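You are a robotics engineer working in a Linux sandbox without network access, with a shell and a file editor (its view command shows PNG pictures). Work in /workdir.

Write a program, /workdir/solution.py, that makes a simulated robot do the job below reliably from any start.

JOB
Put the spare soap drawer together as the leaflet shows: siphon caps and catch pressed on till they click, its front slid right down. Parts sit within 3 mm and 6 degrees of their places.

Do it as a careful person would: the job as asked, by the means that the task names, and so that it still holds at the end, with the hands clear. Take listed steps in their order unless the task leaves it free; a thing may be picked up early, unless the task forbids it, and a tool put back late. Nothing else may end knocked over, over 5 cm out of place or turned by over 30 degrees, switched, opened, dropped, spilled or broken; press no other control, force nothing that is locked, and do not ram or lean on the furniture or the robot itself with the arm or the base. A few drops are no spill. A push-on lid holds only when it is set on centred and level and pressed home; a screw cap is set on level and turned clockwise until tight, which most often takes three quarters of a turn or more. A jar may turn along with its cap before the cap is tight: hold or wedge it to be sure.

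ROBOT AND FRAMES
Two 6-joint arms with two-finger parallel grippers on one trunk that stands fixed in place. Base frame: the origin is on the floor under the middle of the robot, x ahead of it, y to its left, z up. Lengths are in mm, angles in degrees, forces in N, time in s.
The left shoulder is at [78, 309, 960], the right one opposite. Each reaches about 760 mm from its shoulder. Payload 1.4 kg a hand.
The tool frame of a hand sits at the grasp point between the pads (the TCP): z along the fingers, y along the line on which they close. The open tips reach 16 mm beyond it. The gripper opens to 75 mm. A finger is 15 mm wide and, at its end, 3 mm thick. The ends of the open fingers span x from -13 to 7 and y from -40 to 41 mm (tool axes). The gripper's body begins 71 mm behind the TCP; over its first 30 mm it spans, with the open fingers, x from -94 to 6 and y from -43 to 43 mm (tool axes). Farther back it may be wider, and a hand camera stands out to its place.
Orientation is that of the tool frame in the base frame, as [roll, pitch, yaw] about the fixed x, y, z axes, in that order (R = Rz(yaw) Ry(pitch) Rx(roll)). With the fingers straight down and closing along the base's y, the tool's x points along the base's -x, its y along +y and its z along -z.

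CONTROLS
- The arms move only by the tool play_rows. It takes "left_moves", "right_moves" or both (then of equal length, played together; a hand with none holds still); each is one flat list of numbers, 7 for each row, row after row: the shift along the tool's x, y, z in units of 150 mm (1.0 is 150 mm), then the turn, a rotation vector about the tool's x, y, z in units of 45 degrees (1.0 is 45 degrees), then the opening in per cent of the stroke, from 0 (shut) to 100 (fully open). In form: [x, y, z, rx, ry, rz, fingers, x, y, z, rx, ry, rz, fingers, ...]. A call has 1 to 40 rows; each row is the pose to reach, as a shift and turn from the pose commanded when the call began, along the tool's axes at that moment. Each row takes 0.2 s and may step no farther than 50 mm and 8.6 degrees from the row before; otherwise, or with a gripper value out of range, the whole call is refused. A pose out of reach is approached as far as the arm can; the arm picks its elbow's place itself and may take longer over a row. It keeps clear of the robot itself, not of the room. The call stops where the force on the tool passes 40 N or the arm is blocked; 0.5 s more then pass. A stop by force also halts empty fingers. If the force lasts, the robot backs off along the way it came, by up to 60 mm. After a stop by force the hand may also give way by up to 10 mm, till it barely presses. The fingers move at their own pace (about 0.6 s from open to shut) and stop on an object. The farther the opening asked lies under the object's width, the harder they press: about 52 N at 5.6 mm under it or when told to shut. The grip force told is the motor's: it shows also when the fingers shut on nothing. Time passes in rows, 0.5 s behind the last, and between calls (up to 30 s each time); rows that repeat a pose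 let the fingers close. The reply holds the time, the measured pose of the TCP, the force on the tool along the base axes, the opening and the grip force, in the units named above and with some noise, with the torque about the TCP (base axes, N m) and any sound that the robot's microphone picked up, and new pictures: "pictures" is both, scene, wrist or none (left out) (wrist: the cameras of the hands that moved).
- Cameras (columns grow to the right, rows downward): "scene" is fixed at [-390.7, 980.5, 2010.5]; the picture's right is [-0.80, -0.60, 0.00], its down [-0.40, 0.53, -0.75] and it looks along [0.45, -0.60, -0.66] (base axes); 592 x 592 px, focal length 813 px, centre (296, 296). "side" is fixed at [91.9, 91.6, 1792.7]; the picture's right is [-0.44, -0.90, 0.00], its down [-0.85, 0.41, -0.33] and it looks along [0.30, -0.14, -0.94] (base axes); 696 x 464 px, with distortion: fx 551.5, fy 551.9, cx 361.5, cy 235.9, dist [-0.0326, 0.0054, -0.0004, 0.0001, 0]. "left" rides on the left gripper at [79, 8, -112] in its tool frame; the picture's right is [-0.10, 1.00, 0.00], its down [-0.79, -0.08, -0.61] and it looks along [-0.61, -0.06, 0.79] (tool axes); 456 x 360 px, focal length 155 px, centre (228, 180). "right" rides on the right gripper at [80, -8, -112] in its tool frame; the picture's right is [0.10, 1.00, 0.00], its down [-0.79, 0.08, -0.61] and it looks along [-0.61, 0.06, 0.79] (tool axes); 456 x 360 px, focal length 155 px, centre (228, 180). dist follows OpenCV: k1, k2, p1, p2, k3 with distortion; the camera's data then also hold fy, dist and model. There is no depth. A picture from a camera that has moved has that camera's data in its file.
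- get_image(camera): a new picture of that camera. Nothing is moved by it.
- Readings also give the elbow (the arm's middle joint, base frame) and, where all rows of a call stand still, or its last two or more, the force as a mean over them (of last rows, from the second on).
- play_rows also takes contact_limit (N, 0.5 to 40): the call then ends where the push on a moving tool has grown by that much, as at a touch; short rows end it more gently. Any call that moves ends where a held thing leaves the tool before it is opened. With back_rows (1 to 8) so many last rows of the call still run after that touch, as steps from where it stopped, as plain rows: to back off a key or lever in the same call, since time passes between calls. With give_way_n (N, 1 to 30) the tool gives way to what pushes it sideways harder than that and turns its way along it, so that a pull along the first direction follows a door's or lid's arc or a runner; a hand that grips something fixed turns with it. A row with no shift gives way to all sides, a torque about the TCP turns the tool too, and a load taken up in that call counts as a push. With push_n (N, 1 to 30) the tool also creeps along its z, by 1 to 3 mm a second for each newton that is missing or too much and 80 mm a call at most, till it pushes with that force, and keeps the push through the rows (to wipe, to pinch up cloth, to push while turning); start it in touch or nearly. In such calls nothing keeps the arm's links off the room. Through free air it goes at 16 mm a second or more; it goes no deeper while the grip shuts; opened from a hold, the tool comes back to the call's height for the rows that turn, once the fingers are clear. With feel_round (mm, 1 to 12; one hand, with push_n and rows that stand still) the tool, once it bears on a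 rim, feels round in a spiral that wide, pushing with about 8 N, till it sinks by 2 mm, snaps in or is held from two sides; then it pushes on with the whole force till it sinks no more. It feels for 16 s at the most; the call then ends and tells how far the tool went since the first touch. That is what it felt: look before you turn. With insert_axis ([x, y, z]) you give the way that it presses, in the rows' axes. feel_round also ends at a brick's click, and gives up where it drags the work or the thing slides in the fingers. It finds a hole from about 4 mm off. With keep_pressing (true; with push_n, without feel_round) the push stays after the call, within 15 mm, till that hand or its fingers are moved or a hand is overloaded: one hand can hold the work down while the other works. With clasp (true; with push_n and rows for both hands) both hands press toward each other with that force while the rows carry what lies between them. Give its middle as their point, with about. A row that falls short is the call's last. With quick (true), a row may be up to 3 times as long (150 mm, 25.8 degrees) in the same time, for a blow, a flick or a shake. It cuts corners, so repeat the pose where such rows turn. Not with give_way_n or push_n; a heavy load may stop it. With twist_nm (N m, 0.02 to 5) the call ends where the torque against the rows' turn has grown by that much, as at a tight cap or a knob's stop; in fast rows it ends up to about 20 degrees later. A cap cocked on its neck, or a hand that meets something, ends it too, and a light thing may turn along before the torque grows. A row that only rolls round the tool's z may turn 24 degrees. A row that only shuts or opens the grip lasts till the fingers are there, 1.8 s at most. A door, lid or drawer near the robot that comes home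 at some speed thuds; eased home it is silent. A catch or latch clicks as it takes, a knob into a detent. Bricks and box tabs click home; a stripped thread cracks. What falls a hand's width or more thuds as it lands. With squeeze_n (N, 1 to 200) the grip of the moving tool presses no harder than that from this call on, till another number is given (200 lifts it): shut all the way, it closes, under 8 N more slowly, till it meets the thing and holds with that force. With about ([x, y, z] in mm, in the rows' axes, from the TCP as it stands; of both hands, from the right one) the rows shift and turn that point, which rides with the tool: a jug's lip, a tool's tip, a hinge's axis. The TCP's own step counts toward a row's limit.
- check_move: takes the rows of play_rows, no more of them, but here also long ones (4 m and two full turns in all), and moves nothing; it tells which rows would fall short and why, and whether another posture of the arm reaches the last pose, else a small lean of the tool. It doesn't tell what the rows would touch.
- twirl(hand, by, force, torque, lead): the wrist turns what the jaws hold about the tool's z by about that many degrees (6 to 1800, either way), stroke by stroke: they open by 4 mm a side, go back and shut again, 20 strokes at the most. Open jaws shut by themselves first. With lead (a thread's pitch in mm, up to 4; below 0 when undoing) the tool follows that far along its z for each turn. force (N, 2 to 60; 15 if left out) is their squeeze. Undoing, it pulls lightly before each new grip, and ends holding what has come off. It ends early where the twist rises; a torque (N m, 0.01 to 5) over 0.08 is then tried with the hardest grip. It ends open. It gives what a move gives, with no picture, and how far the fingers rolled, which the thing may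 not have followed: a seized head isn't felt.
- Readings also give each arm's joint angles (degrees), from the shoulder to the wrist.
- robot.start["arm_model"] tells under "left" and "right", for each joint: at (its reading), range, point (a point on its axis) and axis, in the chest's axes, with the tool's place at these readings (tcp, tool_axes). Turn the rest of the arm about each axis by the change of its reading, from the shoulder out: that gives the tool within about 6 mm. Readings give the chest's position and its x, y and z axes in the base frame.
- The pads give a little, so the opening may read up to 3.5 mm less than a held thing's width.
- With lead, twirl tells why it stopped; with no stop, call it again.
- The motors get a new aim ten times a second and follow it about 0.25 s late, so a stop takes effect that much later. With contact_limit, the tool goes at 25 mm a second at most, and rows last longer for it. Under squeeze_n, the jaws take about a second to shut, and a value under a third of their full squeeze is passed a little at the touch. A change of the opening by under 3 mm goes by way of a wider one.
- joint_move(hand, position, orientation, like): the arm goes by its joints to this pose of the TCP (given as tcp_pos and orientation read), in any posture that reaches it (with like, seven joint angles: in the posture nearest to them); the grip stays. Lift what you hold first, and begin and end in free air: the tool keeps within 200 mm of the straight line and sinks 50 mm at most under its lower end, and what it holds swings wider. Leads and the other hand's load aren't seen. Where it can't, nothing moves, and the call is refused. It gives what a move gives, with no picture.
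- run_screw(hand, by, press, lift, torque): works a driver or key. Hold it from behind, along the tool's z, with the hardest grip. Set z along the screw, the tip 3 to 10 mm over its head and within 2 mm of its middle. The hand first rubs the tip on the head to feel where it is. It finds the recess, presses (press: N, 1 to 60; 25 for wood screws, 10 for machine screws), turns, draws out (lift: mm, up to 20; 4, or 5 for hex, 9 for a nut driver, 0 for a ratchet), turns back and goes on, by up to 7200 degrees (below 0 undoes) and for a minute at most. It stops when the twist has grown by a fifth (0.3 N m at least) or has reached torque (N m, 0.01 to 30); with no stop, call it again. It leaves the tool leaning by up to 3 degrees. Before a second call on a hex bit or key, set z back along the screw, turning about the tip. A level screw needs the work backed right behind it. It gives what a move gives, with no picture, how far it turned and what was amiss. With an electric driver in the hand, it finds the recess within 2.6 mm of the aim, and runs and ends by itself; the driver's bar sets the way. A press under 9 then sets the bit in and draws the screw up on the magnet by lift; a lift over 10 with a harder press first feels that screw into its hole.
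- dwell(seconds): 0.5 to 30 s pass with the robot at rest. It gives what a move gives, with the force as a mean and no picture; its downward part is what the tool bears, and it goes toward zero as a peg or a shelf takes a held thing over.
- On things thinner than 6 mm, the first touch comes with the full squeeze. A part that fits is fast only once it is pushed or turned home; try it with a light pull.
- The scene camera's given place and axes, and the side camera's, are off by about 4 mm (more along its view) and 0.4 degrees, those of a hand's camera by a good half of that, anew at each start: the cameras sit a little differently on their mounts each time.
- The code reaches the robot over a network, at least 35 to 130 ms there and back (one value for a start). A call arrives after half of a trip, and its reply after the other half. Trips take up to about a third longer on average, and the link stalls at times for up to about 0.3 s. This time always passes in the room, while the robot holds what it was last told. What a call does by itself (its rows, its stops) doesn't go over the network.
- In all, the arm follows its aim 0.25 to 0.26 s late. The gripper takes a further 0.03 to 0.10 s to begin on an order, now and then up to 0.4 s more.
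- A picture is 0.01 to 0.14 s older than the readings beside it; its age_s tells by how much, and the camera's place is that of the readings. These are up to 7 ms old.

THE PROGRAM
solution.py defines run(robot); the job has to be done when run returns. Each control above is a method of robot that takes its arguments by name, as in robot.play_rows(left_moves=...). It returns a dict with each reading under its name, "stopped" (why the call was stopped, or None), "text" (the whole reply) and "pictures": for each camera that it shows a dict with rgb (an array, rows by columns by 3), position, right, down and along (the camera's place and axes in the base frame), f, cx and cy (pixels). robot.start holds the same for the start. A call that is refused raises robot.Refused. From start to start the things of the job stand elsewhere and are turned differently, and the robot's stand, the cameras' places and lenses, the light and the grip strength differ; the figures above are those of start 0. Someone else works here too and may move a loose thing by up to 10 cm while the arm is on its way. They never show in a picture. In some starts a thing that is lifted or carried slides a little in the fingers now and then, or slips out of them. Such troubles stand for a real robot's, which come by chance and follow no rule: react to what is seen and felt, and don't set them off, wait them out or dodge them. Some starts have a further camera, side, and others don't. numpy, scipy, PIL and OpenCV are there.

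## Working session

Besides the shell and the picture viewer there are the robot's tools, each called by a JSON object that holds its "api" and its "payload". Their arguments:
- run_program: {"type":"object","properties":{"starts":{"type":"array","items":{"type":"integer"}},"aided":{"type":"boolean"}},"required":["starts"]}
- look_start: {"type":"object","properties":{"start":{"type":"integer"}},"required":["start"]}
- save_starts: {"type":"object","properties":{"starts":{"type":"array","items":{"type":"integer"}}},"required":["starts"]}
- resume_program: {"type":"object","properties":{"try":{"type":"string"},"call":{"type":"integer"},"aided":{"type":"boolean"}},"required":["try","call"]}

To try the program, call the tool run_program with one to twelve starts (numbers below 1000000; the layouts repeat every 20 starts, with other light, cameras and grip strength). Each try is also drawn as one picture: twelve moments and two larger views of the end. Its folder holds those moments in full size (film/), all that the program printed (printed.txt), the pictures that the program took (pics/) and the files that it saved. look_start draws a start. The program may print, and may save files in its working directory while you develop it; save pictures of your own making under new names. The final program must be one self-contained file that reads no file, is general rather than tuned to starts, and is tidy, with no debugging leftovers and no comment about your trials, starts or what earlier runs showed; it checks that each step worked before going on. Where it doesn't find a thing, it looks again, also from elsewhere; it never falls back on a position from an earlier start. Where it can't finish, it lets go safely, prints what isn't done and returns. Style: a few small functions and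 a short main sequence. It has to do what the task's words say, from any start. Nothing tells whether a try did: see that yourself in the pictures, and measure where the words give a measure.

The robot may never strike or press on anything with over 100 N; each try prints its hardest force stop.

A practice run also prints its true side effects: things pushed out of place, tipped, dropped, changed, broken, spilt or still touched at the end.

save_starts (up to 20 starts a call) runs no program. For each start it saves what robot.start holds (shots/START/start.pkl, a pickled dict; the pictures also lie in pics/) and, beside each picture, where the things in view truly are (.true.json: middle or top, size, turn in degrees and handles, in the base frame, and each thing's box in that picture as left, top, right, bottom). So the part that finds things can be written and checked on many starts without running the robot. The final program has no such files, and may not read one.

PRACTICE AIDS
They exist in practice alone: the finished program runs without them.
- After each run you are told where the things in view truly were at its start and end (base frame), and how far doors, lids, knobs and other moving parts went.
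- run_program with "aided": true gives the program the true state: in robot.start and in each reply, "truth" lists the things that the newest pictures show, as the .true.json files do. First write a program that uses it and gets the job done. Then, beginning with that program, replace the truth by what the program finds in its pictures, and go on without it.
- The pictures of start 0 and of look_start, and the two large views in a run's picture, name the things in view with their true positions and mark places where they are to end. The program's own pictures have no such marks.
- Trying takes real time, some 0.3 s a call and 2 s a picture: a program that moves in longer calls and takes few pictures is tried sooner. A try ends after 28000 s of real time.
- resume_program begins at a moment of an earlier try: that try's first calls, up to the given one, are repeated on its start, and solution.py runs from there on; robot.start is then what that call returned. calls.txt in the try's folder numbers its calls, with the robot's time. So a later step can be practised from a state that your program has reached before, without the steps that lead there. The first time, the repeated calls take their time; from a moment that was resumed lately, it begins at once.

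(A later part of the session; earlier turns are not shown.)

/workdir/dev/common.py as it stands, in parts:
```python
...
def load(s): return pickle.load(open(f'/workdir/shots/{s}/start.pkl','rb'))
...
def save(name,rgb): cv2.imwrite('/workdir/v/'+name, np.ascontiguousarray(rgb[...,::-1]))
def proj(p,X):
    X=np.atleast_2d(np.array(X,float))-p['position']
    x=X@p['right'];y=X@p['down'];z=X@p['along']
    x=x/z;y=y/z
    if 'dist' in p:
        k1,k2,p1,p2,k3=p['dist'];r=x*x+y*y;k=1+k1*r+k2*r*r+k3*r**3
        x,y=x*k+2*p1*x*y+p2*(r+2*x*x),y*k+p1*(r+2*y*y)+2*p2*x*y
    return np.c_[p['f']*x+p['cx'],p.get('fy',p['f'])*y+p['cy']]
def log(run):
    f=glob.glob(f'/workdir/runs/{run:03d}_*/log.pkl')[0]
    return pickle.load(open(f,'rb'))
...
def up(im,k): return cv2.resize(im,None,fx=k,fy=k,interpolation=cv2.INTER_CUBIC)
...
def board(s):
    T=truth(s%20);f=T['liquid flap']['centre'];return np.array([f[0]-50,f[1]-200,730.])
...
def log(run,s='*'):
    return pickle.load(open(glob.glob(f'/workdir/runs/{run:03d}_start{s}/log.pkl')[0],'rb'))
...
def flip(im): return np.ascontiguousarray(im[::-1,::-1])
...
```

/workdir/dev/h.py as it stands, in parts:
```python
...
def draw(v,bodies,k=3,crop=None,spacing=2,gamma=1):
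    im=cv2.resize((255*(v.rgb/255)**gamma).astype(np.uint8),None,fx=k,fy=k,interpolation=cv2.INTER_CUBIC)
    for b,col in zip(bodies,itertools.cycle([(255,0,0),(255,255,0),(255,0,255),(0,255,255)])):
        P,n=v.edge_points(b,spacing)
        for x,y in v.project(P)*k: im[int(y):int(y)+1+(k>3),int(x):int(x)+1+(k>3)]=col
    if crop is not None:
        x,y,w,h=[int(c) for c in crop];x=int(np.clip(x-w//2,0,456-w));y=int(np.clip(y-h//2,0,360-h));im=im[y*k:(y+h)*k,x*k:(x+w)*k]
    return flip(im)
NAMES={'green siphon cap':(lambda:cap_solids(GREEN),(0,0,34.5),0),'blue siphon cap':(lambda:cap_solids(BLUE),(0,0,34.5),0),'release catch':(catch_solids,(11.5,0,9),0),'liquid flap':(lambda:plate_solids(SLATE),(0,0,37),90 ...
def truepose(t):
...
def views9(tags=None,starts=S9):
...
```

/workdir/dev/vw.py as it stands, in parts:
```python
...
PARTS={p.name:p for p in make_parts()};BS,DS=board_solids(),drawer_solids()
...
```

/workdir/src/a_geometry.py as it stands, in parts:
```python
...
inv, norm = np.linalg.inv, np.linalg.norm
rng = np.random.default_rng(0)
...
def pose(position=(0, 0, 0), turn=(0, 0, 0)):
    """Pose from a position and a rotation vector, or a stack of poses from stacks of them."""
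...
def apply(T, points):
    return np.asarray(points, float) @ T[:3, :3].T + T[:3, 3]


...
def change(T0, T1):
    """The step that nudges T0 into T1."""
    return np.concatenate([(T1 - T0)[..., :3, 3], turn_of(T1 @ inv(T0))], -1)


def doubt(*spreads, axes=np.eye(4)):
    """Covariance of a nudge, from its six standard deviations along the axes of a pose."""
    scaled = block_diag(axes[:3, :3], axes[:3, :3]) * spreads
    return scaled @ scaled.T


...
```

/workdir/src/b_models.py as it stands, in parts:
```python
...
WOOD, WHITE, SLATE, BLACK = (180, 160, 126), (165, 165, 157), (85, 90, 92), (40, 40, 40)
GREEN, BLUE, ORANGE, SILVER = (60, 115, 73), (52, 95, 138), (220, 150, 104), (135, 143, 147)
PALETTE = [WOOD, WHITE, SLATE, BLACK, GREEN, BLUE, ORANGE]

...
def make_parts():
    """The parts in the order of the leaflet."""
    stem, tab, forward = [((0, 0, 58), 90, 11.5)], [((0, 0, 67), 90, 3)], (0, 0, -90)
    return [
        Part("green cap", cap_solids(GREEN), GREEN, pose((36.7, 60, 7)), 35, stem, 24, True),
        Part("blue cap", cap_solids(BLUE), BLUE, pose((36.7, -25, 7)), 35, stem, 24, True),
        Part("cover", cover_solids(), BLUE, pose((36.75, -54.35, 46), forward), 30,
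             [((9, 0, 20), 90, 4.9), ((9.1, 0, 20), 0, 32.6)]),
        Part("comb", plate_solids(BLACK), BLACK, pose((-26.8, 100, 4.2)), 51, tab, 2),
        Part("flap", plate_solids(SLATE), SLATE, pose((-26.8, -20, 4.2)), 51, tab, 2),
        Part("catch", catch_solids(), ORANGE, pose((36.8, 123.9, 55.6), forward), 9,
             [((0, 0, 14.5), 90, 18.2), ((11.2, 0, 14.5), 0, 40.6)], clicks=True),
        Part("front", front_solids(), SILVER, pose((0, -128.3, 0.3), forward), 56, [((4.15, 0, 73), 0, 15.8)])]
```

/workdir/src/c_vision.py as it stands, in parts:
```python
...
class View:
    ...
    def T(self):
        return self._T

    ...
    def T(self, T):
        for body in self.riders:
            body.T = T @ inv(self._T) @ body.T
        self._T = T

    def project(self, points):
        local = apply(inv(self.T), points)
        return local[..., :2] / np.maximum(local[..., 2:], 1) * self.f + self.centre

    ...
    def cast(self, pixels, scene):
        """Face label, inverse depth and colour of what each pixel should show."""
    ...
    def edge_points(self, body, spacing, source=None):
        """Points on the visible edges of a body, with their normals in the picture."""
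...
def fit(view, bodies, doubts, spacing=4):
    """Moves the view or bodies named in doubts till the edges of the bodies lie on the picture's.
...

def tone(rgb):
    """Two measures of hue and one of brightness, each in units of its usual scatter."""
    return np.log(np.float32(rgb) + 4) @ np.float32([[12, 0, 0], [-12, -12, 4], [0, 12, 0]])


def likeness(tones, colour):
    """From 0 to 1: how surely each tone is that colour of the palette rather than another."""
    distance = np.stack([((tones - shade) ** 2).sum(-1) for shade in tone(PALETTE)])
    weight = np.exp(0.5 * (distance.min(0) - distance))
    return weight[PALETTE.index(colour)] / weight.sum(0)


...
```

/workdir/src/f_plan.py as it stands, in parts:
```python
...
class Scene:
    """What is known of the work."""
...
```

View /workdir/v/a.png

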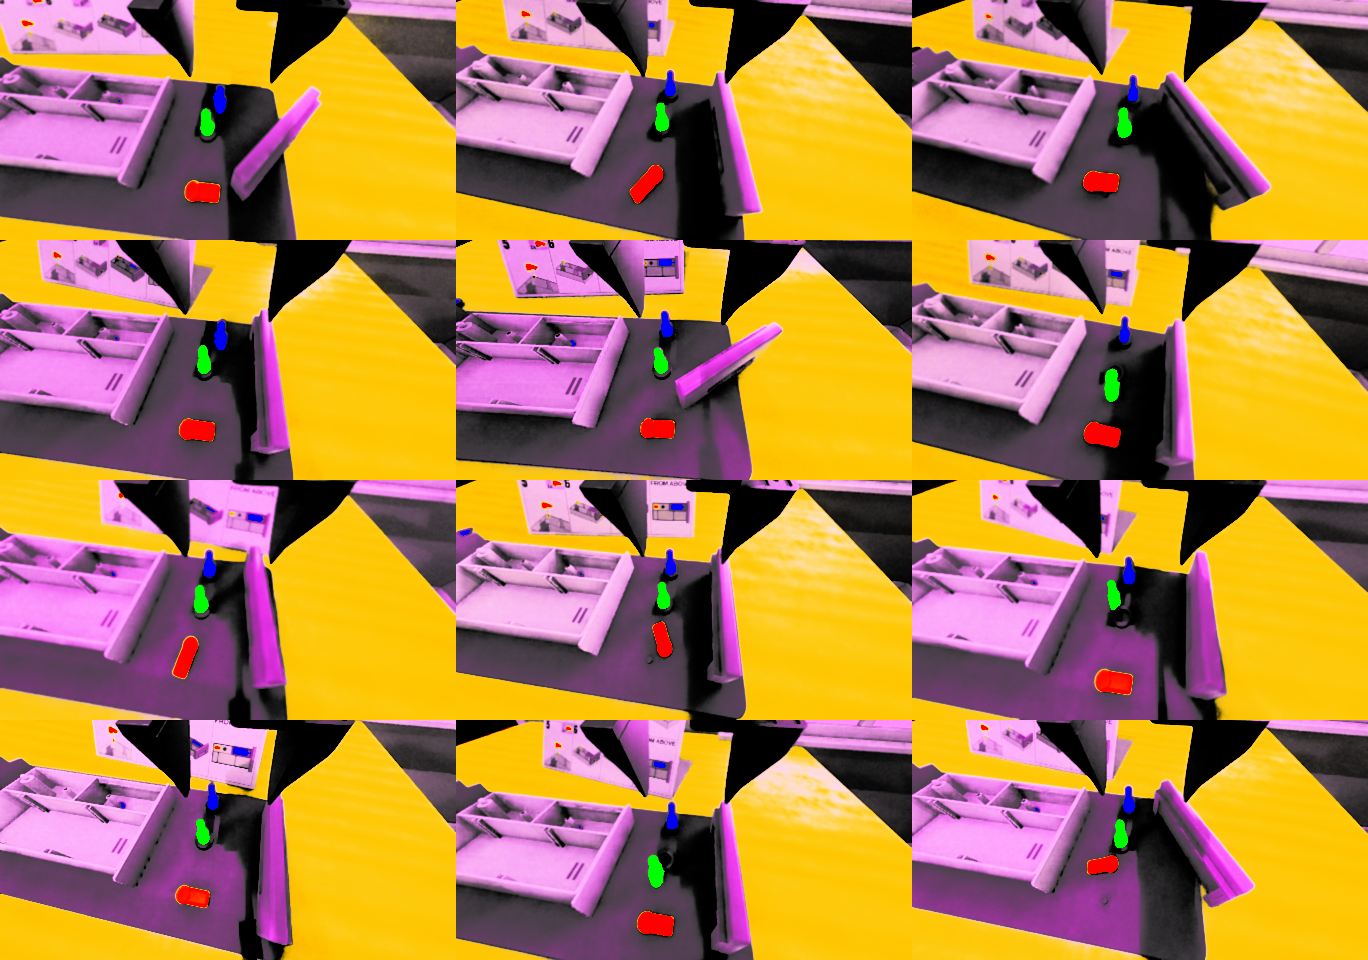

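```bash
cd /workdir; python - <<'E'
s=open('src/c_vision.py').read()
i=s.index('def tone(rgb)')
open('src/c_vision.py','w').write(s[:i].rstrip()+'\n')
s=open('src/b_models.py').read()
s=s.replace("PALETTE = [WOOD, WHITE, SLATE, BLACK, GREEN, BLUE, ORANGE]","PALETTE = [WOOD, SILVER, SLATE, BLACK, GREEN, BLUE, ORANGE]")
open('src/b_models.py','w').write(s)
E
cat > src/c_zfind.py <<'E'


# ---------------------------------------------------------------- finding

def tone(rgb):
    """Two measures of hue and one of brightness, each in units of its usual scatter."""
    return np.log(np.float32(rgb) + 4) @ np.float32([[12, 0, 0], [-12, -12, 4], [0, 12, 0]])


def likeness(tones, colour):
    """From 0 to 1: how surely each tone is that colour of the palette rather than another."""
    distance = np.stack([((tones - shade) ** 2).sum(-1) for shade in tone(PALETTE)])
    weight = np.exp(0.5 * (distance.min(0) - distance))
    return weight[PALETTE.index(colour)] / weight.sum(0)


def clues(view, colours, others):
    """Pictures of what the other bodies leave unexplained: these colours, and edges by them in 8 directions."""
    tones = tone(view.smooth)
    tones -= np.median(tones[likeness(tones, WOOD) > 0.5], 0) - tone(WOOD)
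    patch = sum(likeness(tones, colour) for colour in colours)
    grid = np.mgrid[1:view.size[0]:2, 1:view.size[1]:2].T
    label, _, expected = (x.reshape(*grid.shape[:2], -1) for x in view.cast(grid.reshape(-1, 2), others))
    alike = sum(likeness(tone(expected), colour) for colour in colours) > 0.5
    outline = cv2.morphologyEx(np.float32(label % 9973), cv2.MORPH_GRADIENT, np.ones((2, 2))) > 0
    hidden, known = (cv2.dilate(cv2.resize(np.float32(mask), view.size), np.ones((3, 3)))
                     for mask in (alike | (expected == BLACK).all(2), outline))
    angles = np.arange(8) * np.pi / 8
    slopes = np.array([norm(np.cos(a) * view.slopes[0] + np.sin(a) * view.slopes[1], axis=2) for a in angles])
    top = slopes.max(0) + 1e-3
    edges = (slopes / top) ** 8 * top ** 2 / (top ** 2 + 64) * cv2.dilate(patch, np.ones((5, 5))) * (1 - known)
    return np.float32((patch - 0.4) * (1 - hidden)), np.float32(edges * (1 - hidden)), 1 - hidden


class Sketch:
    """A thin sample of a body's edges and faces, by which thousands of poses are judged at once."""

    def __init__(self, solids, count=150):
        edges, faces = [], []
        for solid in solids:
            edges += [[*solid.corners[[a, b]], *solid.planes[[i, j], :3], [solid.faces[i] != solid.faces[j]] * 3]
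                      for a, b, i, j in solid.edges]
            hull = ConvexHull(solid.corners)
            faces += [[*solid.corners[k], plane[:3]] for k, plane in zip(hull.simplices, hull.equations)]
        edges, faces = np.array(edges), np.array(faces)
        lengths = norm(edges[:, 1] - edges[:, 0], axis=1)
        areas = norm(np.cross(faces[:, 1] - faces[:, 0], faces[:, 2] - faces[:, 0]), axis=1) / 2
        edges, faces = (x[np.searchsorted(size.cumsum(), (np.arange(count) + 0.5) / count * size.sum())]
                        for x, size in ((edges, lengths), (faces, areas)))
        spans = edges[:, 1] - edges[:, 0]
        self.points = edges[:, 0] + rng.random((count, 1)) * spans
        self.spans = spans / norm(spans, axis=1, keepdims=True) * lengths.sum() / count
        self.sides, self.sharp = edges[:, 2:4], edges[:, 4, 0] > 0
        self.spots = (rng.dirichlet((1, 1, 1), count)[..., None] * faces[:, :3]).sum(1)
        self.normals = faces[:, 3] * areas.sum() / count

    def judge(self, view, poses, patch, edges):
        """For each pose, how much of the colour and the edges it explains."""
        local = np.float32(inv(view.T) @ poses)

        def seen(points, image, layer=0):
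            pixels = view.f * points[:, :2] / np.maximum(points[:, 2:], 20) + view.centre[:, None]
            u, v = np.clip(pixels, 0, view.size[:, None] - 1).astype(int).transpose(1, 0, 2)
            return image[layer, v, u] * (u > 0) * (v > 0) * (u < view.size[0] - 1) * (v < view.size[1] - 1)

        R, t = local[:, :3, :3], local[:, :3, 3:]
        points, spots, spans = R @ np.float32(self.points.T) + t, R @ np.float32(self.spots.T) + t, R @ np.float32(self.spans.T)
        left, right = (((R @ np.float32(side.T)) * points).sum(1) < 0 for side in self.sides.transpose(1, 0, 2))
        du, dv = (view.f * (spans[:, :2] - spans[:, 2:] * points[:, :2] / points[:, 2:]) / points[:, 2:]).transpose(1, 0, 2)
        length = np.hypot(du, dv) * ((left != right) | (left & self.sharp))
        area = np.maximum(-((R @ np.float32(self.normals.T)) * spots).sum(1), 0) * view.f ** 2 / np.maximum(spots[:, 2], 20) ** 3
        direction = np.rint(np.arctan2(du, -dv) * 8 / np.pi).astype(int) % 8
        return (length * seen(points, edges, direction)).sum(1) + (area * seen(spots, patch[None])).sum(1) / AREA


AREA = 15


def guesses(view, thing, others, level, count=4):
    """The likeliest poses of a thing that rests at about that level, best first."""
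    patch, edges, shown = clues(view, thing.colours, others)
    sketch, n = Sketch(thing.solids), 8000
    poses = pose(turn=np.outer(rng.normal(0, thing.turn, n), (0, 0, 1))) @ thing.rests[rng.integers(len(thing.rests), size=n)]
    weight = edges.max(0).ravel().astype(float) ** 2 + 1e-9
    row, column = np.unravel_index(rng.choice(patch.size, n, p=weight / weight.sum()), patch.shape)
    rays = view.rays(np.c_[column, row] + 0.5) @ view.T[:3, :3].T
    points = (poses[:, :3, :3] @ sketch.points[rng.integers(len(sketch.points), size=n), :, None])[..., 0]
    drop = level + poses[:, 2, 3] + points[:, 2] - view.T[2, 3]
    poses[:, :3, 3] = view.T[:3, 3] + rays * (drop / np.minimum(rays[:, 2], -0.2))[:, None] - points
    for blur in (5, 5, 4, 3, 3, 2, 2, 1, 1, 1):
        maps = np.array([cv2.GaussianBlur(cv2.dilate(e, np.ones((2 * blur - 1,) * 2)), (0, 0), blur / 2) for e in edges]) - 0.2 * shown
        if poses.ndim == 3:
            poses = poses[np.argsort(-sketch.judge(view, poses, patch, maps))[:40], None]
        steps = rng.normal(size=(len(poses), 40, 6)) * blur * thing.freedom * rng.random((len(poses), 40, 1)) * (np.arange(40) > 0)[:, None]
        brood = pose(turn=steps[..., 3:].reshape(-1, 3)).reshape(-1, 40, 4, 4) @ poses
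        brood[..., :3, 3] = poses[..., :3, 3] + steps[..., :3]
        scores = sketch.judge(view, brood.reshape(-1, 4, 4), patch, maps).reshape(-1, 40)
        poses = brood[np.arange(len(poses)), scores.argmax(1), None]
    best = []
    for k in np.argsort(-scores.max(1)):
        if all(abs(apply(poses[k, 0], thing.corners).mean(0) - apply(T, thing.corners).mean(0)).max() > 5
               or (thing.turn > 0 and len(thing.twins) < 3 and norm(change(T, poses[k, 0])[3:]) > 20) for T, _ in best):
            best.append((poses[k, 0], scores[k].max()))
    return best[:count]
E
cat > dev/t32.py <<'E'
from h import *
from vw import PARTS
SH={'green siphon cap':'green cap','blue siphon cap':'blue cap','release catch':'catch','softener cover':'cover','drawer front':'front'}
for v in views9(sys.argv[1].split(',')):
    out=[]
    for n,k in SH.items():
        if n not in v.parts or (k=='cover')!=(v.tag[0] in'Lc' and v.tag!='catch'): continue
        th=PARTS[k];th.colours=[th.colour if k!='front' else SILVER];th.turn=200;th.rests=np.eye(4)[None];th.freedom=np.array([1.5,1.5,0,0,0,3] if k!='cover' else [1.5,1.5,.7,1.5,1.5,2]);t=time.time()
        G=guesses(v,th,v.scene,730)
        out.append(f'{k[:5]} '+' '.join(f'{s:.0f}{change(v.parts[n].T,T)[[0,1] if "cap" in n else [0,1,5]].round().astype(int)}'.replace('   ',' ').replace('  ',' ') for T,s in G[:2 if k in('catch','front','cover') else 1]))
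    print(v.s,v.tag,' | '.join(out),round(time.time()-t,1))
E
cd dev; python t32.py R1,L1
```

```text
0 R1 green 57[ 1 -1] | blue  34[ 0 -1] | catch 129[1 0 0] 98[ 1 -24 -179] | front 279[ 31 -16 -180] 257[ 15 -1 -179] 1.5
0 L1 cover 396[ 1 -1 0] 382[ 0 -1 0] 1.7
2 R1 green 43[1 0] | blue  24[0 0] | catch 141[ 1 -1 1] 101[-19 14 178] | front 122[-32 -15 180] 115[2 0 0] 1.1
2 L1 cover 491[2 2 1] 485[3 0 0] 1.2
3 R1 green 63[1 0] | blue  20[-1 -1] | catch 129[ 1 -1 0] 96[ 6 -25 -172] | front 186[ 13 -25 -1] 154[ 2 -35 -2] 1.2
3 L1 cover 417[ 0 -1 0] 411[ 0 -2 0] 1.1
5 R1 green 63[ 1 -1] | blue  38[ 0 -1] | catch 138[ 0 -1 -1] 96[ 1 -26 -177] | front 81[ 178 360 -102] 77[ 1 -8 180] 1.2
5 L1 cover 270[-5 -6 1] 265[-9 -9 2] 1.3
7 R1 green 54[ 0 -1] | blue  26[0 0] | catch 128[ 0 -2 2] 94[ 1 -25 -175] | front 228[ 24 -22 176] 226[ 7 3 176] 1.1
7 L1 cover 247[-4 -6 0] 243[ 0 -4 -3] 1.1
10 R1 green 97[ 1 -1] | blue  26[-2 0] | catch 123[0 0 0] 97[ 1 -24 -179] | front 160[-19 -13 2] 123[-83 -12 -1] 1.1
10 L1 cover 353[-2 -5 3] 346[-3 -7 3] 1.1
11 R1 green 58[ 0 -1] | blue  19[ 0 -1] | catch 148[ 0 -1 -1] 115[-23 4 175] | front 160[147 20 -96] 152[ 153 60 -107] 1.2
11 L1 cover 493[ 1 -2 0] 473[ 2 -1 1] 1.1
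13 R1 green 50[0 0] | blue  28[-2 -1] | catch 101[ 0 2 -5] 87[ 21 10 174] | front 114[ 27 -15 1] 108[ 7 -15 0] 1.4
13 L1 cover 256[-1 -2 -1] 251[-3 -5 11] 1.7
15 R1 green 58[ 0 -1] | blue  20[0 0] | catch 131[ 0 -1 0] 110[ 1 -25 -176] | front 139[ 511 -545 -108] 126[ 574 -594 85] 1.4
15 L1 cover 397[ 2 -1 1] 362[4 0 1] 1.2
16 R1 green 33[1 0] | blue  21[-1 -1] | catch 99[ 0 -1 0] 84[ 0 -27 -180] | front 121[ 557 -556 73] 113[158 119 -98] 1.2
16 L1 cover 384[5 1 0] 373[ 5 0 -1] 1.5
17 R1 green 92[1 0] | blue  30[-1 0] | catch 139[ 0 -1 0] 104[ 1 -25 -178] | front 93[ 606 -669 -113] 90[ 26 -12 1] 1.2
17 L1 cover 400[ 1 -1 0] 377[3 0 1] 1.3
19 R1 green 45[1 0] | blue  31[0 0] | catch 103[1 0 1] 71[ -5 21 178] | front 228[ 7 -15 -10] 202[ 5 -8 177] 1.3
19 L1 cover 512[ 4 1 -2] 482[ 5 1 -1] 1.2
```

```bash
cd /workdir/dev; cat > t33.py <<'E'
from h import *
from vw import PARTS
ims=[]
for v in views9(['R1']):
    th=PARTS['front'];sc=Scene();sc.bench.T=v.scene[0].T
    patch,edges,shown=clues(v,[SILVER],v.scene+[sc.bench])
    im=np.stack([edges.max(0)*255,(patch+.4)*150*shown,80*(1-shown)],-1).astype(np.uint8)
    ims.append(flip(im)[120:,150:])
    sk=Sketch(th.solids);T=v.parts['drawer front'].T[None]
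    maps=np.array([cv2.GaussianBlur(e,(0,0),.5) for e in edges])-.2*shown
    print(v.s,sk.judge(v,T,patch,maps*0),sk.judge(v,T,patch*0,maps))
save('a.png',up(grid(ims,4),1.3))
E
python t33.py
```

```text
0 [44.11] [132.]
2 [4.15] [68.43]
3 [-128.09] [-171.85]
5 [9.29] [18.84]
7 [67.86] [81.75]
10 [-19.34] [-1.4]
11 [81.33] [50.47]
13 [-19.77] [-15.77]
15 [16.12] [-53.63]
16 [32.46] [-5.76]
17 [6.71] [-36.29]
19 [7.86] [92.79]
```

View /workdir/v/a.png

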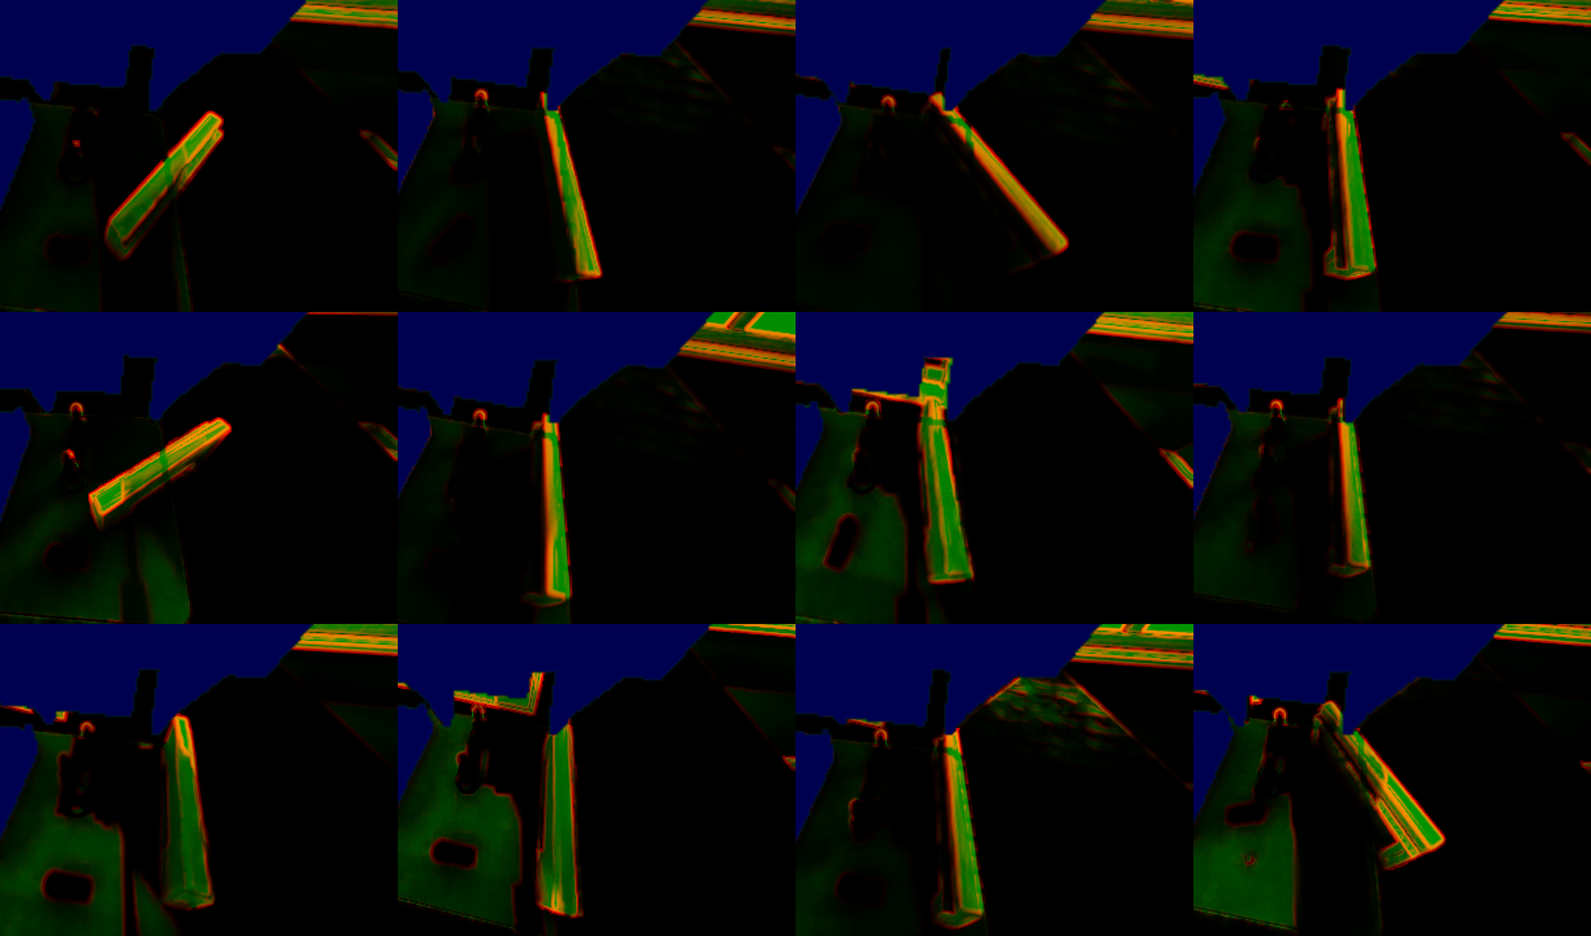

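```bash
cd /workdir; cat > src/c_zfind.py <<'E'


# ---------------------------------------------------------------- finding

def tone(rgb):
    """Two measures of hue and one of brightness, each in units of its usual scatter."""
    return np.log(np.float32(rgb) + 4) @ np.float32([[12, 0, 0], [-12, -12, 4], [0, 12, 0]])


def likeness(tones, *colours):
    """From 0 to 1: how surely each tone is one of these colours rather than another of the palette."""
    distance = np.stack([((tones - shade) ** 2).sum(-1) for shade in tone(PALETTE)])
    weight = np.exp(0.5 * (distance.min(0) - distance))
    return weight[[PALETTE.index(colour) for colour in colours]].sum(0) / weight.sum(0)


def clues(view, colours, others):
    """Pictures of how much each pixel speaks for a thing: as its side, as its top, as its edge in 8 directions.

    colours: first its own, then those it may take on in the shade. What the other bodies explain says nothing."""
    tones = tone(view.smooth)
    tones -= np.median(tones[likeness(tones, WOOD) > 0.5], 0) - tone(WOOD)
    own, possible = likeness(tones, colours[0]), likeness(tones, *colours)
    grid = np.mgrid[1:view.size[0]:2, 1:view.size[1]:2].T
    label, _, expected = (x.reshape(*grid.shape[:2], -1) for x in view.cast(grid.reshape(-1, 2), others))
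    alike = (likeness(tone(expected), colours[0]) > 0.5) | (expected == BLACK).all(2)
    outline = cv2.morphologyEx(np.float32(label % 9973), cv2.MORPH_GRADIENT, np.ones((2, 2))) > 0
    hidden, known = (cv2.dilate(cv2.resize(np.float32(mask), view.size), np.ones((3, 3))) for mask in (alike, outline))
    slopes = np.array([norm(np.cos(a) * view.slopes[0] + np.sin(a) * view.slopes[1], axis=2) for a in np.arange(8) * np.pi / 8])
    top = slopes.max(0) + 1e-3
    edges = (slopes / top) ** 8 * top ** 2 / (top ** 2 + (1 + view.smooth.mean(2) / 18) ** 2)
    faces = np.array([0.3 * own + 0.4 * (possible - 1), own - 0.4]) * (1 - hidden)
    return faces, np.float32(edges * cv2.dilate(possible, np.ones((5, 5)))), (1 - known) * (1 - hidden)


class Sketch:
    """A thin sample of a body's edges and faces, by which thousands of poses are judged at once."""

    def __init__(self, solids, count=150):
        edges, faces = [], []
        for solid in solids:
            edges += [[*solid.corners[[a, b]], *solid.planes[[i, j], :3],
                       [solid.faces[i] != solid.faces[j] or solid.planes[[i, j], 2].max() == 1] * 3]
                      for a, b, i, j in solid.edges]
            hull = ConvexHull(solid.corners)
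            faces += [[*solid.corners[k], plane[:3]] for k, plane in zip(hull.simplices, hull.equations)]
        edges, faces = np.array(edges), np.array(faces)
        lengths = norm(edges[:, 1] - edges[:, 0], axis=1)
        areas = norm(np.cross(faces[:, 1] - faces[:, 0], faces[:, 2] - faces[:, 0]), axis=1) / 2
        edges, faces = (x[np.searchsorted(size.cumsum(), (np.arange(count) + 0.5) / count * size.sum())]
                        for x, size in ((edges, lengths), (faces, areas)))
        spans = edges[:, 1] - edges[:, 0]
        self.points = edges[:, 0] + rng.random((count, 1)) * spans
        self.spans = spans / norm(spans, axis=1, keepdims=True) * lengths.sum() / count
        self.sides, self.sharp = edges[:, 2:4], edges[:, 4, 0] > 0
        self.spots = (rng.dirichlet((1, 1, 1), count)[..., None] * faces[:, :3]).sum(1)
        self.normals, self.area = faces[:, 3], areas.sum() / count

    def judge(self, view, poses, faces, edges):
        """For each pose, how much of the colour and the edges it explains."""
        local = np.float32(inv(view.T) @ poses)

        def seen(points, image, layer):
            pixels = view.f * points[:, :2] / np.maximum(points[:, 2:], 20) + view.centre[:, None]
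            u, v = np.clip(pixels, 0, view.size[:, None] - 1).astype(int).transpose(1, 0, 2)
            return image[layer, v, u] * (u > 0) * (v > 0) * (u < view.size[0] - 1) * (v < view.size[1] - 1)

        R, t = local[:, :3, :3], local[:, :3, 3:]
        points, spots, spans = R @ np.float32(self.points.T) + t, R @ np.float32(self.spots.T) + t, R @ np.float32(self.spans.T)
        left, right = (((R @ np.float32(side.T)) * points).sum(1) < 0 for side in self.sides.transpose(1, 0, 2))
        du, dv = (view.f * (spans[:, :2] - spans[:, 2:] * points[:, :2] / points[:, 2:]) / points[:, 2:]).transpose(1, 0, 2)
        length = np.hypot(du, dv) * ((left != right) | (left & self.sharp))
        area = self.area * np.maximum(-((R @ np.float32(self.normals.T)) * spots).sum(1), 0) * view.f ** 2 / np.maximum(spots[:, 2], 20) ** 3
        direction = np.rint(np.arctan2(du, -dv) * 8 / np.pi).astype(int) % 8
        upward = (poses[:, 2, :3] @ self.normals.T > 0.7).astype(int)
        return (length * seen(points, edges, direction)).sum(1) + (area * seen(spots, faces, upward)).sum(1) / AREA


AREA = 6


def guesses(view, thing, others, board, count=4):
    """The likeliest poses of a thing that rests on or by the board, best first."""
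    faces, edges, telling = clues(view, thing.colours, others)
    sketch, n = Sketch(thing.solids), 8000
    poses = pose(turn=np.outer(rng.normal(0, thing.turn, n), (0, 0, 1))) @ thing.rests[rng.integers(len(thing.rests), size=n)]
    weight = (edges.max(0) * telling * cv2.dilate(faces[1] + 0.45, np.ones((5, 5)))).ravel().astype(float) ** 2 + 1e-9
    row, column = np.unravel_index(rng.choice(weight.size, n, p=weight / weight.sum()), telling.shape)
    rays = view.rays(np.c_[column, row] + 0.5) @ view.T[:3, :3].T
    points = (poses[:, :3, :3] @ sketch.points[rng.integers(len(sketch.points), size=n), :, None])[..., 0]
    drop = board[2, 3] + poses[:, 2, 3] + points[:, 2] - view.T[2, 3]
    poses[:, :3, 3] = view.T[:3, 3] + rays * (drop / np.minimum(rays[:, 2], -0.2))[:, None] - points
    poses = poses[(abs(poses[:, :2, 3] - board[:2, 3]) < (210, 480)).all(1)]
    for blur in (5, 5, 4, 3, 3, 2, 2, 1, 1, 1):
        maps = np.array([cv2.GaussianBlur(cv2.dilate(e * telling, np.ones((2 * blur - 1,) * 2)), (0, 0), blur / 2) for e in edges]) - 0.15 * telling
        if poses.ndim == 3:
            poses = poses[np.argsort(-sketch.judge(view, poses, faces, maps))[:40], None]
        steps = rng.normal(size=(len(poses), 40, 6)) * blur * thing.freedom * rng.random((len(poses), 40, 1)) * (np.arange(40) > 0)[:, None]
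        brood = pose(turn=steps[..., 3:].reshape(-1, 3)).reshape(-1, 40, 4, 4) @ poses
        brood[..., :3, 3] = poses[..., :3, 3] + steps[..., :3]
        scores = sketch.judge(view, brood.reshape(-1, 4, 4), faces, maps).reshape(-1, 40)
        poses = brood[np.arange(len(poses)), scores.argmax(1), None]
    best = []
    for k in np.argsort(-scores.max(1)):
        if all(abs(apply(poses[k, 0], thing.corners).mean(0) - apply(T, thing.corners).mean(0)).max() > 5
               or (thing.turn > 0 and len(thing.twins) < 3 and norm(change(T, poses[k, 0])[3:]) > 20) for T, _ in best):
            best.append((poses[k, 0], scores[k].max()))
    return best[:count]
E
cat > dev/t32.py <<'E'
from h import *
from vw import PARTS
SH={'green siphon cap':'green cap','blue siphon cap':'blue cap','release catch':'catch','softener cover':'cover','drawer front':'front'}
for v in views9(sys.argv[1].split(',')):
    out=[];sc=Scene();sc.bench.T=v.scene[0].T
    for n,k in SH.items():
        if n not in v.parts or (k=='cover')!=(v.tag[0] in'Lc' and v.tag!='catch') or k not in sys.argv[2]: continue
        th=PARTS[k];th.colours=[th.colour] if k!='front' else [SILVER,SLATE,BLACK];th.turn=200;th.rests=np.eye(4)[None];th.freedom=np.array([2,2,0,0,0,2] if k!='cover' else [1.5,1.5,.7,1.5,1.5,2]);t=time.time()
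        G=guesses(v,th,v.scene+[sc.bench],sc.bench.T)
        out.append(f'{k[:5]} '+' '.join(f'{s:.0f}{change(v.parts[n].T,T)[[0,1] if "cap" in n else [0,1,5]].round().astype(int)}'.replace('   ',' ').replace('  ',' ') for T,s in G[:4 if k=='front' else 2 if k in('catch','front','cover') else 1]))
    print(v.s,v.tag,' | '.join(out),round(time.time()-t,1))
E
cd dev; python t32.py R1,front front
```

```text
0 R1 front 553[ 17 -3 -179] 547[ 4 2 -3] 503[ 11 2 -180] 495[ 3 -4 2] 1.7
0 front front 881[ 1 -2 0] 873[ -13 27 -179] 826[ -3 18 -179] 794[-24 25 -1] 1.8
2 R1 front 735[0 0 0] 572[-21 4 178] 561[-32 -4 0] 497[ -3 7 179] 1.3
2 front front 880[-9 -2 0] 858[1 0 0] 825[-14 -3 0] 764[ 1 1 178] 1.2
3 R1 front 817[ 6 -8 178] 694[ 2 -3 0] 686[ 13 -3 179] 1.2
3 front front 762[ 1 -11 179] 755[ 1 0 -1] 753[21 15 0] 745[ 9 3 -1] 1.2
5 R1 front 778[0 0 0] 754[-7 1 1] 686[-27 1 -1] 652[-35 1 -1] 1.5
5 front front 1032[-19 0 0] 1013[-36 -2 2] 993[0 0 0] 970[-25 -1 2] 1.7
7 R1 front 572[-1 0 1] 554[ -3 -4 -178] 471[-18 27 -1] 1.6
7 front front 901[-9 9 2] 875[-21 29 1] 866[0 0 1] 816[ 3 -5 -178] 1.2
10 R1 front 734[-19 1 0] 723[0 1 0] 719[-8 1 0] 680[-14 1 0] 1.0
10 front front 844[0 1 0] 825[-15 0 0] 817[-8 0 0] 808[-21 0 1] 1.0
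11 R1 front 632[ -4 5 -179] 618[-2 1 -1] 576[-16 -2 0] 561[-12 8 179] 0.9
11 front front 1013[-2 0 -1] 985[ 4 0 -1] 940[-9 0 -1] 912[-22 -1 -1] 1.1
13 R1 front 701[ 0 0 -1] 636[ 0 1 175] 622[-13 -1 174] 599[ -8 2 175] 1.2
13 front front 934[-1 0 0] 849[-36 0 0] 791[-25 0 0] 790[ 2 -6 -177] 1.7
15 R1 front 492[ -8 6 178] 479[-17 2 0] 477[1 0 0] 437[-34 2 1] 1.4
15 front front 939[-3 1 0] 821[-9 2 1] 788[-9 9 13] 691[ 8 -2 -176] 1.7
16 R1 front 686[-1 0 -2] 682[-49 6 178] 618[-41 6 180] 569[ 0 5 180] 1.6
16 front front 1050[0 1 0] 1030[-7 1 0] 741[ -56 -3 -171] 657[ -44 -3 -169] 1.8
17 R1 front 704[ 0 1 -1] 702[-36 1 1] 690[-22 1 1] 679[-5 1 0] 1.5
17 front front 1064[0 0 1] 920[-22 0 0] 870[ 1 -9 -179] 854[-35 0 -2] 1.2
19 R1 front 755[0 0 1] 674[ -2 4 179] 660[ 5 -9 179] 613[ 2 -3 -179] 1.5
19 front front 700[-47 -30 2] 700[-21 -13 1] 676[-2 1 -1] 585[10 7 0] 1.6
```

```bash
cd /workdir; cat > dev/t34.py <<'E'
from h import *
from vw import PARTS
SH={'green siphon cap':'green cap','blue siphon cap':'blue cap','release catch':'catch','softener cover':'cover','drawer front':'front'}
for v in views9(sys.argv[1].split(',')):
    out=[];sc=Scene();sc.bench.T=v.scene[0].T
    for n,k in SH.items():
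        if n not in v.parts or (k=='cover')!=(v.tag[0] in'Lc' and v.tag!='catch') or k not in sys.argv[2]: continue
        th=PARTS[k];th.colours=[th.colour] if k!='front' else [SILVER,SLATE,BLACK];th.turn=200;th.rests=np.eye(4)[None];th.freedom=np.array([2,2,0,0,0,2] if k!='cover' else [1.5,1.5,.7,1.5,1.5,2]);t=time.time()
        G=guesses(v,th,v.scene+[sc.bench],sc.bench.T,6);v.scene.append(th);R=[]
        for T,s in G:
            th.T=T;q=fit(v,[th],{th:doubt(4,4,.3,.3,.3,3) if k!='cover' else doubt(4,4,3,4,4,4)},1.5)[0][0];R.append((q,s,th.T,len(v.edge_points(th,1.5)[0])))
        v.scene.pop();R.sort(key=lambda x:-x[0])
        out.append(f'{k[:5]} '+' '.join(f'{q:.2f}/{s:.0f}{change(v.parts[n].T,T)[[0,1] if "cap" in n else [0,1,5]].round().astype(int)}'.replace('   ',' ').replace('  ',' ').replace('[ ','[') for q,s,T,m in R[:4]))
    print(v.s,v.tag,' | '.join(out),round(time.time()-t,1))
E
cd dev; python t34.py R1,front front
```

```text
0 R1 front 0.87/547[0 -1 0] 0.86/495[0 -1 0] 0.70/420[-6 5 0] 0.47/503[1 0 -179] 2.5
0 front front 0.64/958[0 0 0] 0.63/889[0 0 0] 0.58/723[1 2 -180] 0.57/727[2 2 -180] 2.5
2 R1 front 0.89/672[0 0 -1] 0.81/641[-16 -2 0] 0.80/585[-19 -3 -1] 0.75/476[-50 -7 -1] 1.8
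2 front front 0.88/721[0 -1 0] 0.88/729[0 -1 0] 0.86/825[0 -1 0] 0.79/767[-25 -4 -1] 2.1
3 R1 front 0.74/805[5 -8 180] 0.73/716[5 -8 180] 0.56/725[1 -1 0] 1.6
3 front front 0.63/686[3 0 179] 0.52/665[0 -1 -1] 0.52/780[0 -1 -1] 0.52/750[0 -1 -1] 2.5
5 R1 front 0.82/675[0 0 0] 0.82/681[0 0 0] 0.70/694[-28 0 0] 0.53/552[0 -8 179] 2.4
5 front front 0.71/941[0 0 0] 0.65/804[-33 -2 -179] 0.62/797[1 -2 180] 0.61/817[1 -2 180] 2.9
7 R1 front 0.91/613[0 0 0] 0.49/539[-4 -2 -179] 0.46/470[-14 19 -2] 0.45/509[-4 -3 -179] 2.6
7 front front 0.62/951[0 0 1] 0.60/978[0 0 1] 0.56/761[-1 -2 -180] 0.50/685[-19 26 -179] 2.9
10 R1 front 0.81/782[0 1 0] 0.71/631[-39 1 0] 0.69/675[-4 1 0] 0.69/654[-60 1 0] 2.4
10 front front 0.61/740[0 -1 180] 0.60/791[0 -1 180] 0.59/754[0 0 0] 0.58/776[0 0 0] 2.7
11 R1 front 0.75/625[-1 0 0] 0.75/539[-1 0 0] 0.44/536[-66 -5 -2] 0.42/539[-2 7 178] 3.0
11 front front 0.84/922[0 -1 0] 0.84/987[0 -1 0] 0.82/832[-37 -5 0] 0.79/936[-36 -4 0] 2.5
13 R1 front 0.80/646[0 1 0] 0.80/476[-30 1 0] 0.76/570[-27 1 0] 0.75/669[0 0 0] 2.1
13 front front 0.69/957[0 0 0] 0.69/878[0 0 0] 0.57/876[-52 0 0] 0.51/731[-33 -2 -179] 2.0
15 R1 front 0.88/429[0 0 0] 0.86/483[0 0 0] 0.53/416[0 8 -180] 0.52/486[-25 10 180] 2.2
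15 front front 0.90/897[-1 -1 0] 0.87/893[-1 -1 0] 0.84/719[-96 9 0] 0.74/999[-18 1 0] 2.3
16 R1 front 0.94/586[0 0 0] 0.86/591[-7 0 0] 0.85/569[-30 1 0] 0.52/638[-15 6 179] 2.7
16 front front 0.86/824[0 0 0] 0.85/951[0 0 0] 0.85/676[0 0 0] 0.80/688[-15 0 0] 2.1
17 R1 front 0.83/810[0 0 0] 0.75/737[-6 1 0] 0.74/668[-27 1 0] 0.74/683[-9 1 0] 1.7
17 front front 0.73/1114[0 0 0] 0.73/1303[0 0 0] 0.73/1060[0 0 0] 0.62/883[-48 0 0] 2.1
19 R1 front 0.85/834[0 1 0] 0.85/641[0 1 0] 0.74/600[4 -7 -180] 1.7
19 front front 0.58/734[-34 -21 0] 0.57/600[-29 -17 0] 0.57/671[4 4 0] 0.57/841[2 2 0] 2.0
```

```bash
cd /workdir; cat > dev/t35.py <<'E'
from h import *
from vw import PARTS
ims=[]
for v in views9(['R1','front'],[3,10,19]):
    b=v.parts['drawer front'];v.scene.append(b);fit(v,[b],{b:doubt(1,1,.3,.3,.3,1)},1.5);c=v.project(apply(b.T,b.corners).mean(0))
    ims+=[draw(v,[],2,(c[0],c[1],200,220),gamma=.6),draw(v,[b],2,(c[0],c[1],200,220),gamma=.6)]
save('a.png',grid(ims,4))
E
cd dev; python t35.py
```

```text
(no output)
```

View /workdir/v/a.png

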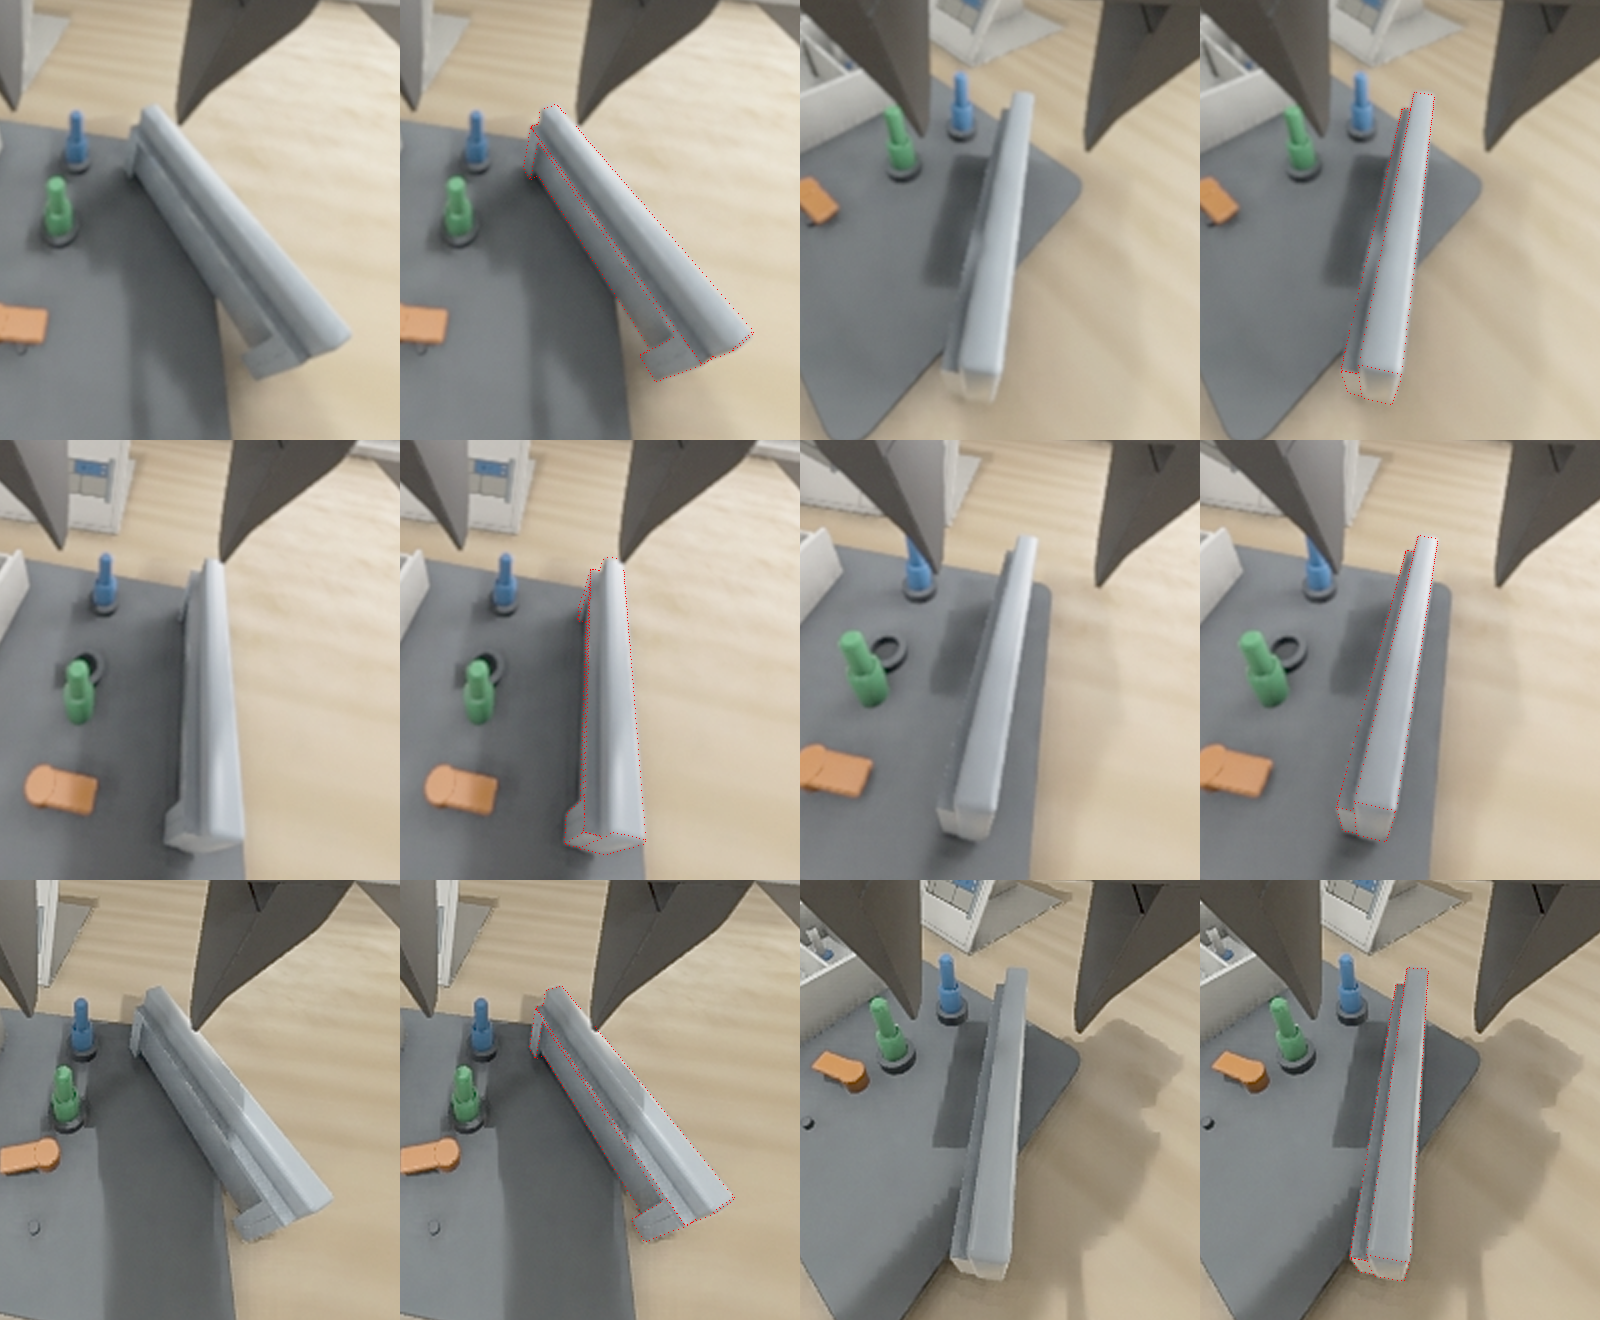

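```bash
cd /workdir; cat > dev/t36.py <<'E'
from h import *
ims=[]
for s in range(20):
    p=load(s)['pictures']['scene'];c=proj(p,board(s))[0].astype(int);im=np.pad(p['rgb'],((200,200),(200,200),(0,0)))
    ims.append(im[c[1]+200-140:c[1]+200+140,c[0]+200-170:c[0]+200+170])
save('a.png',grid(ims,5))
E
cd dev; python t36.py
```

```text
(no output)
```

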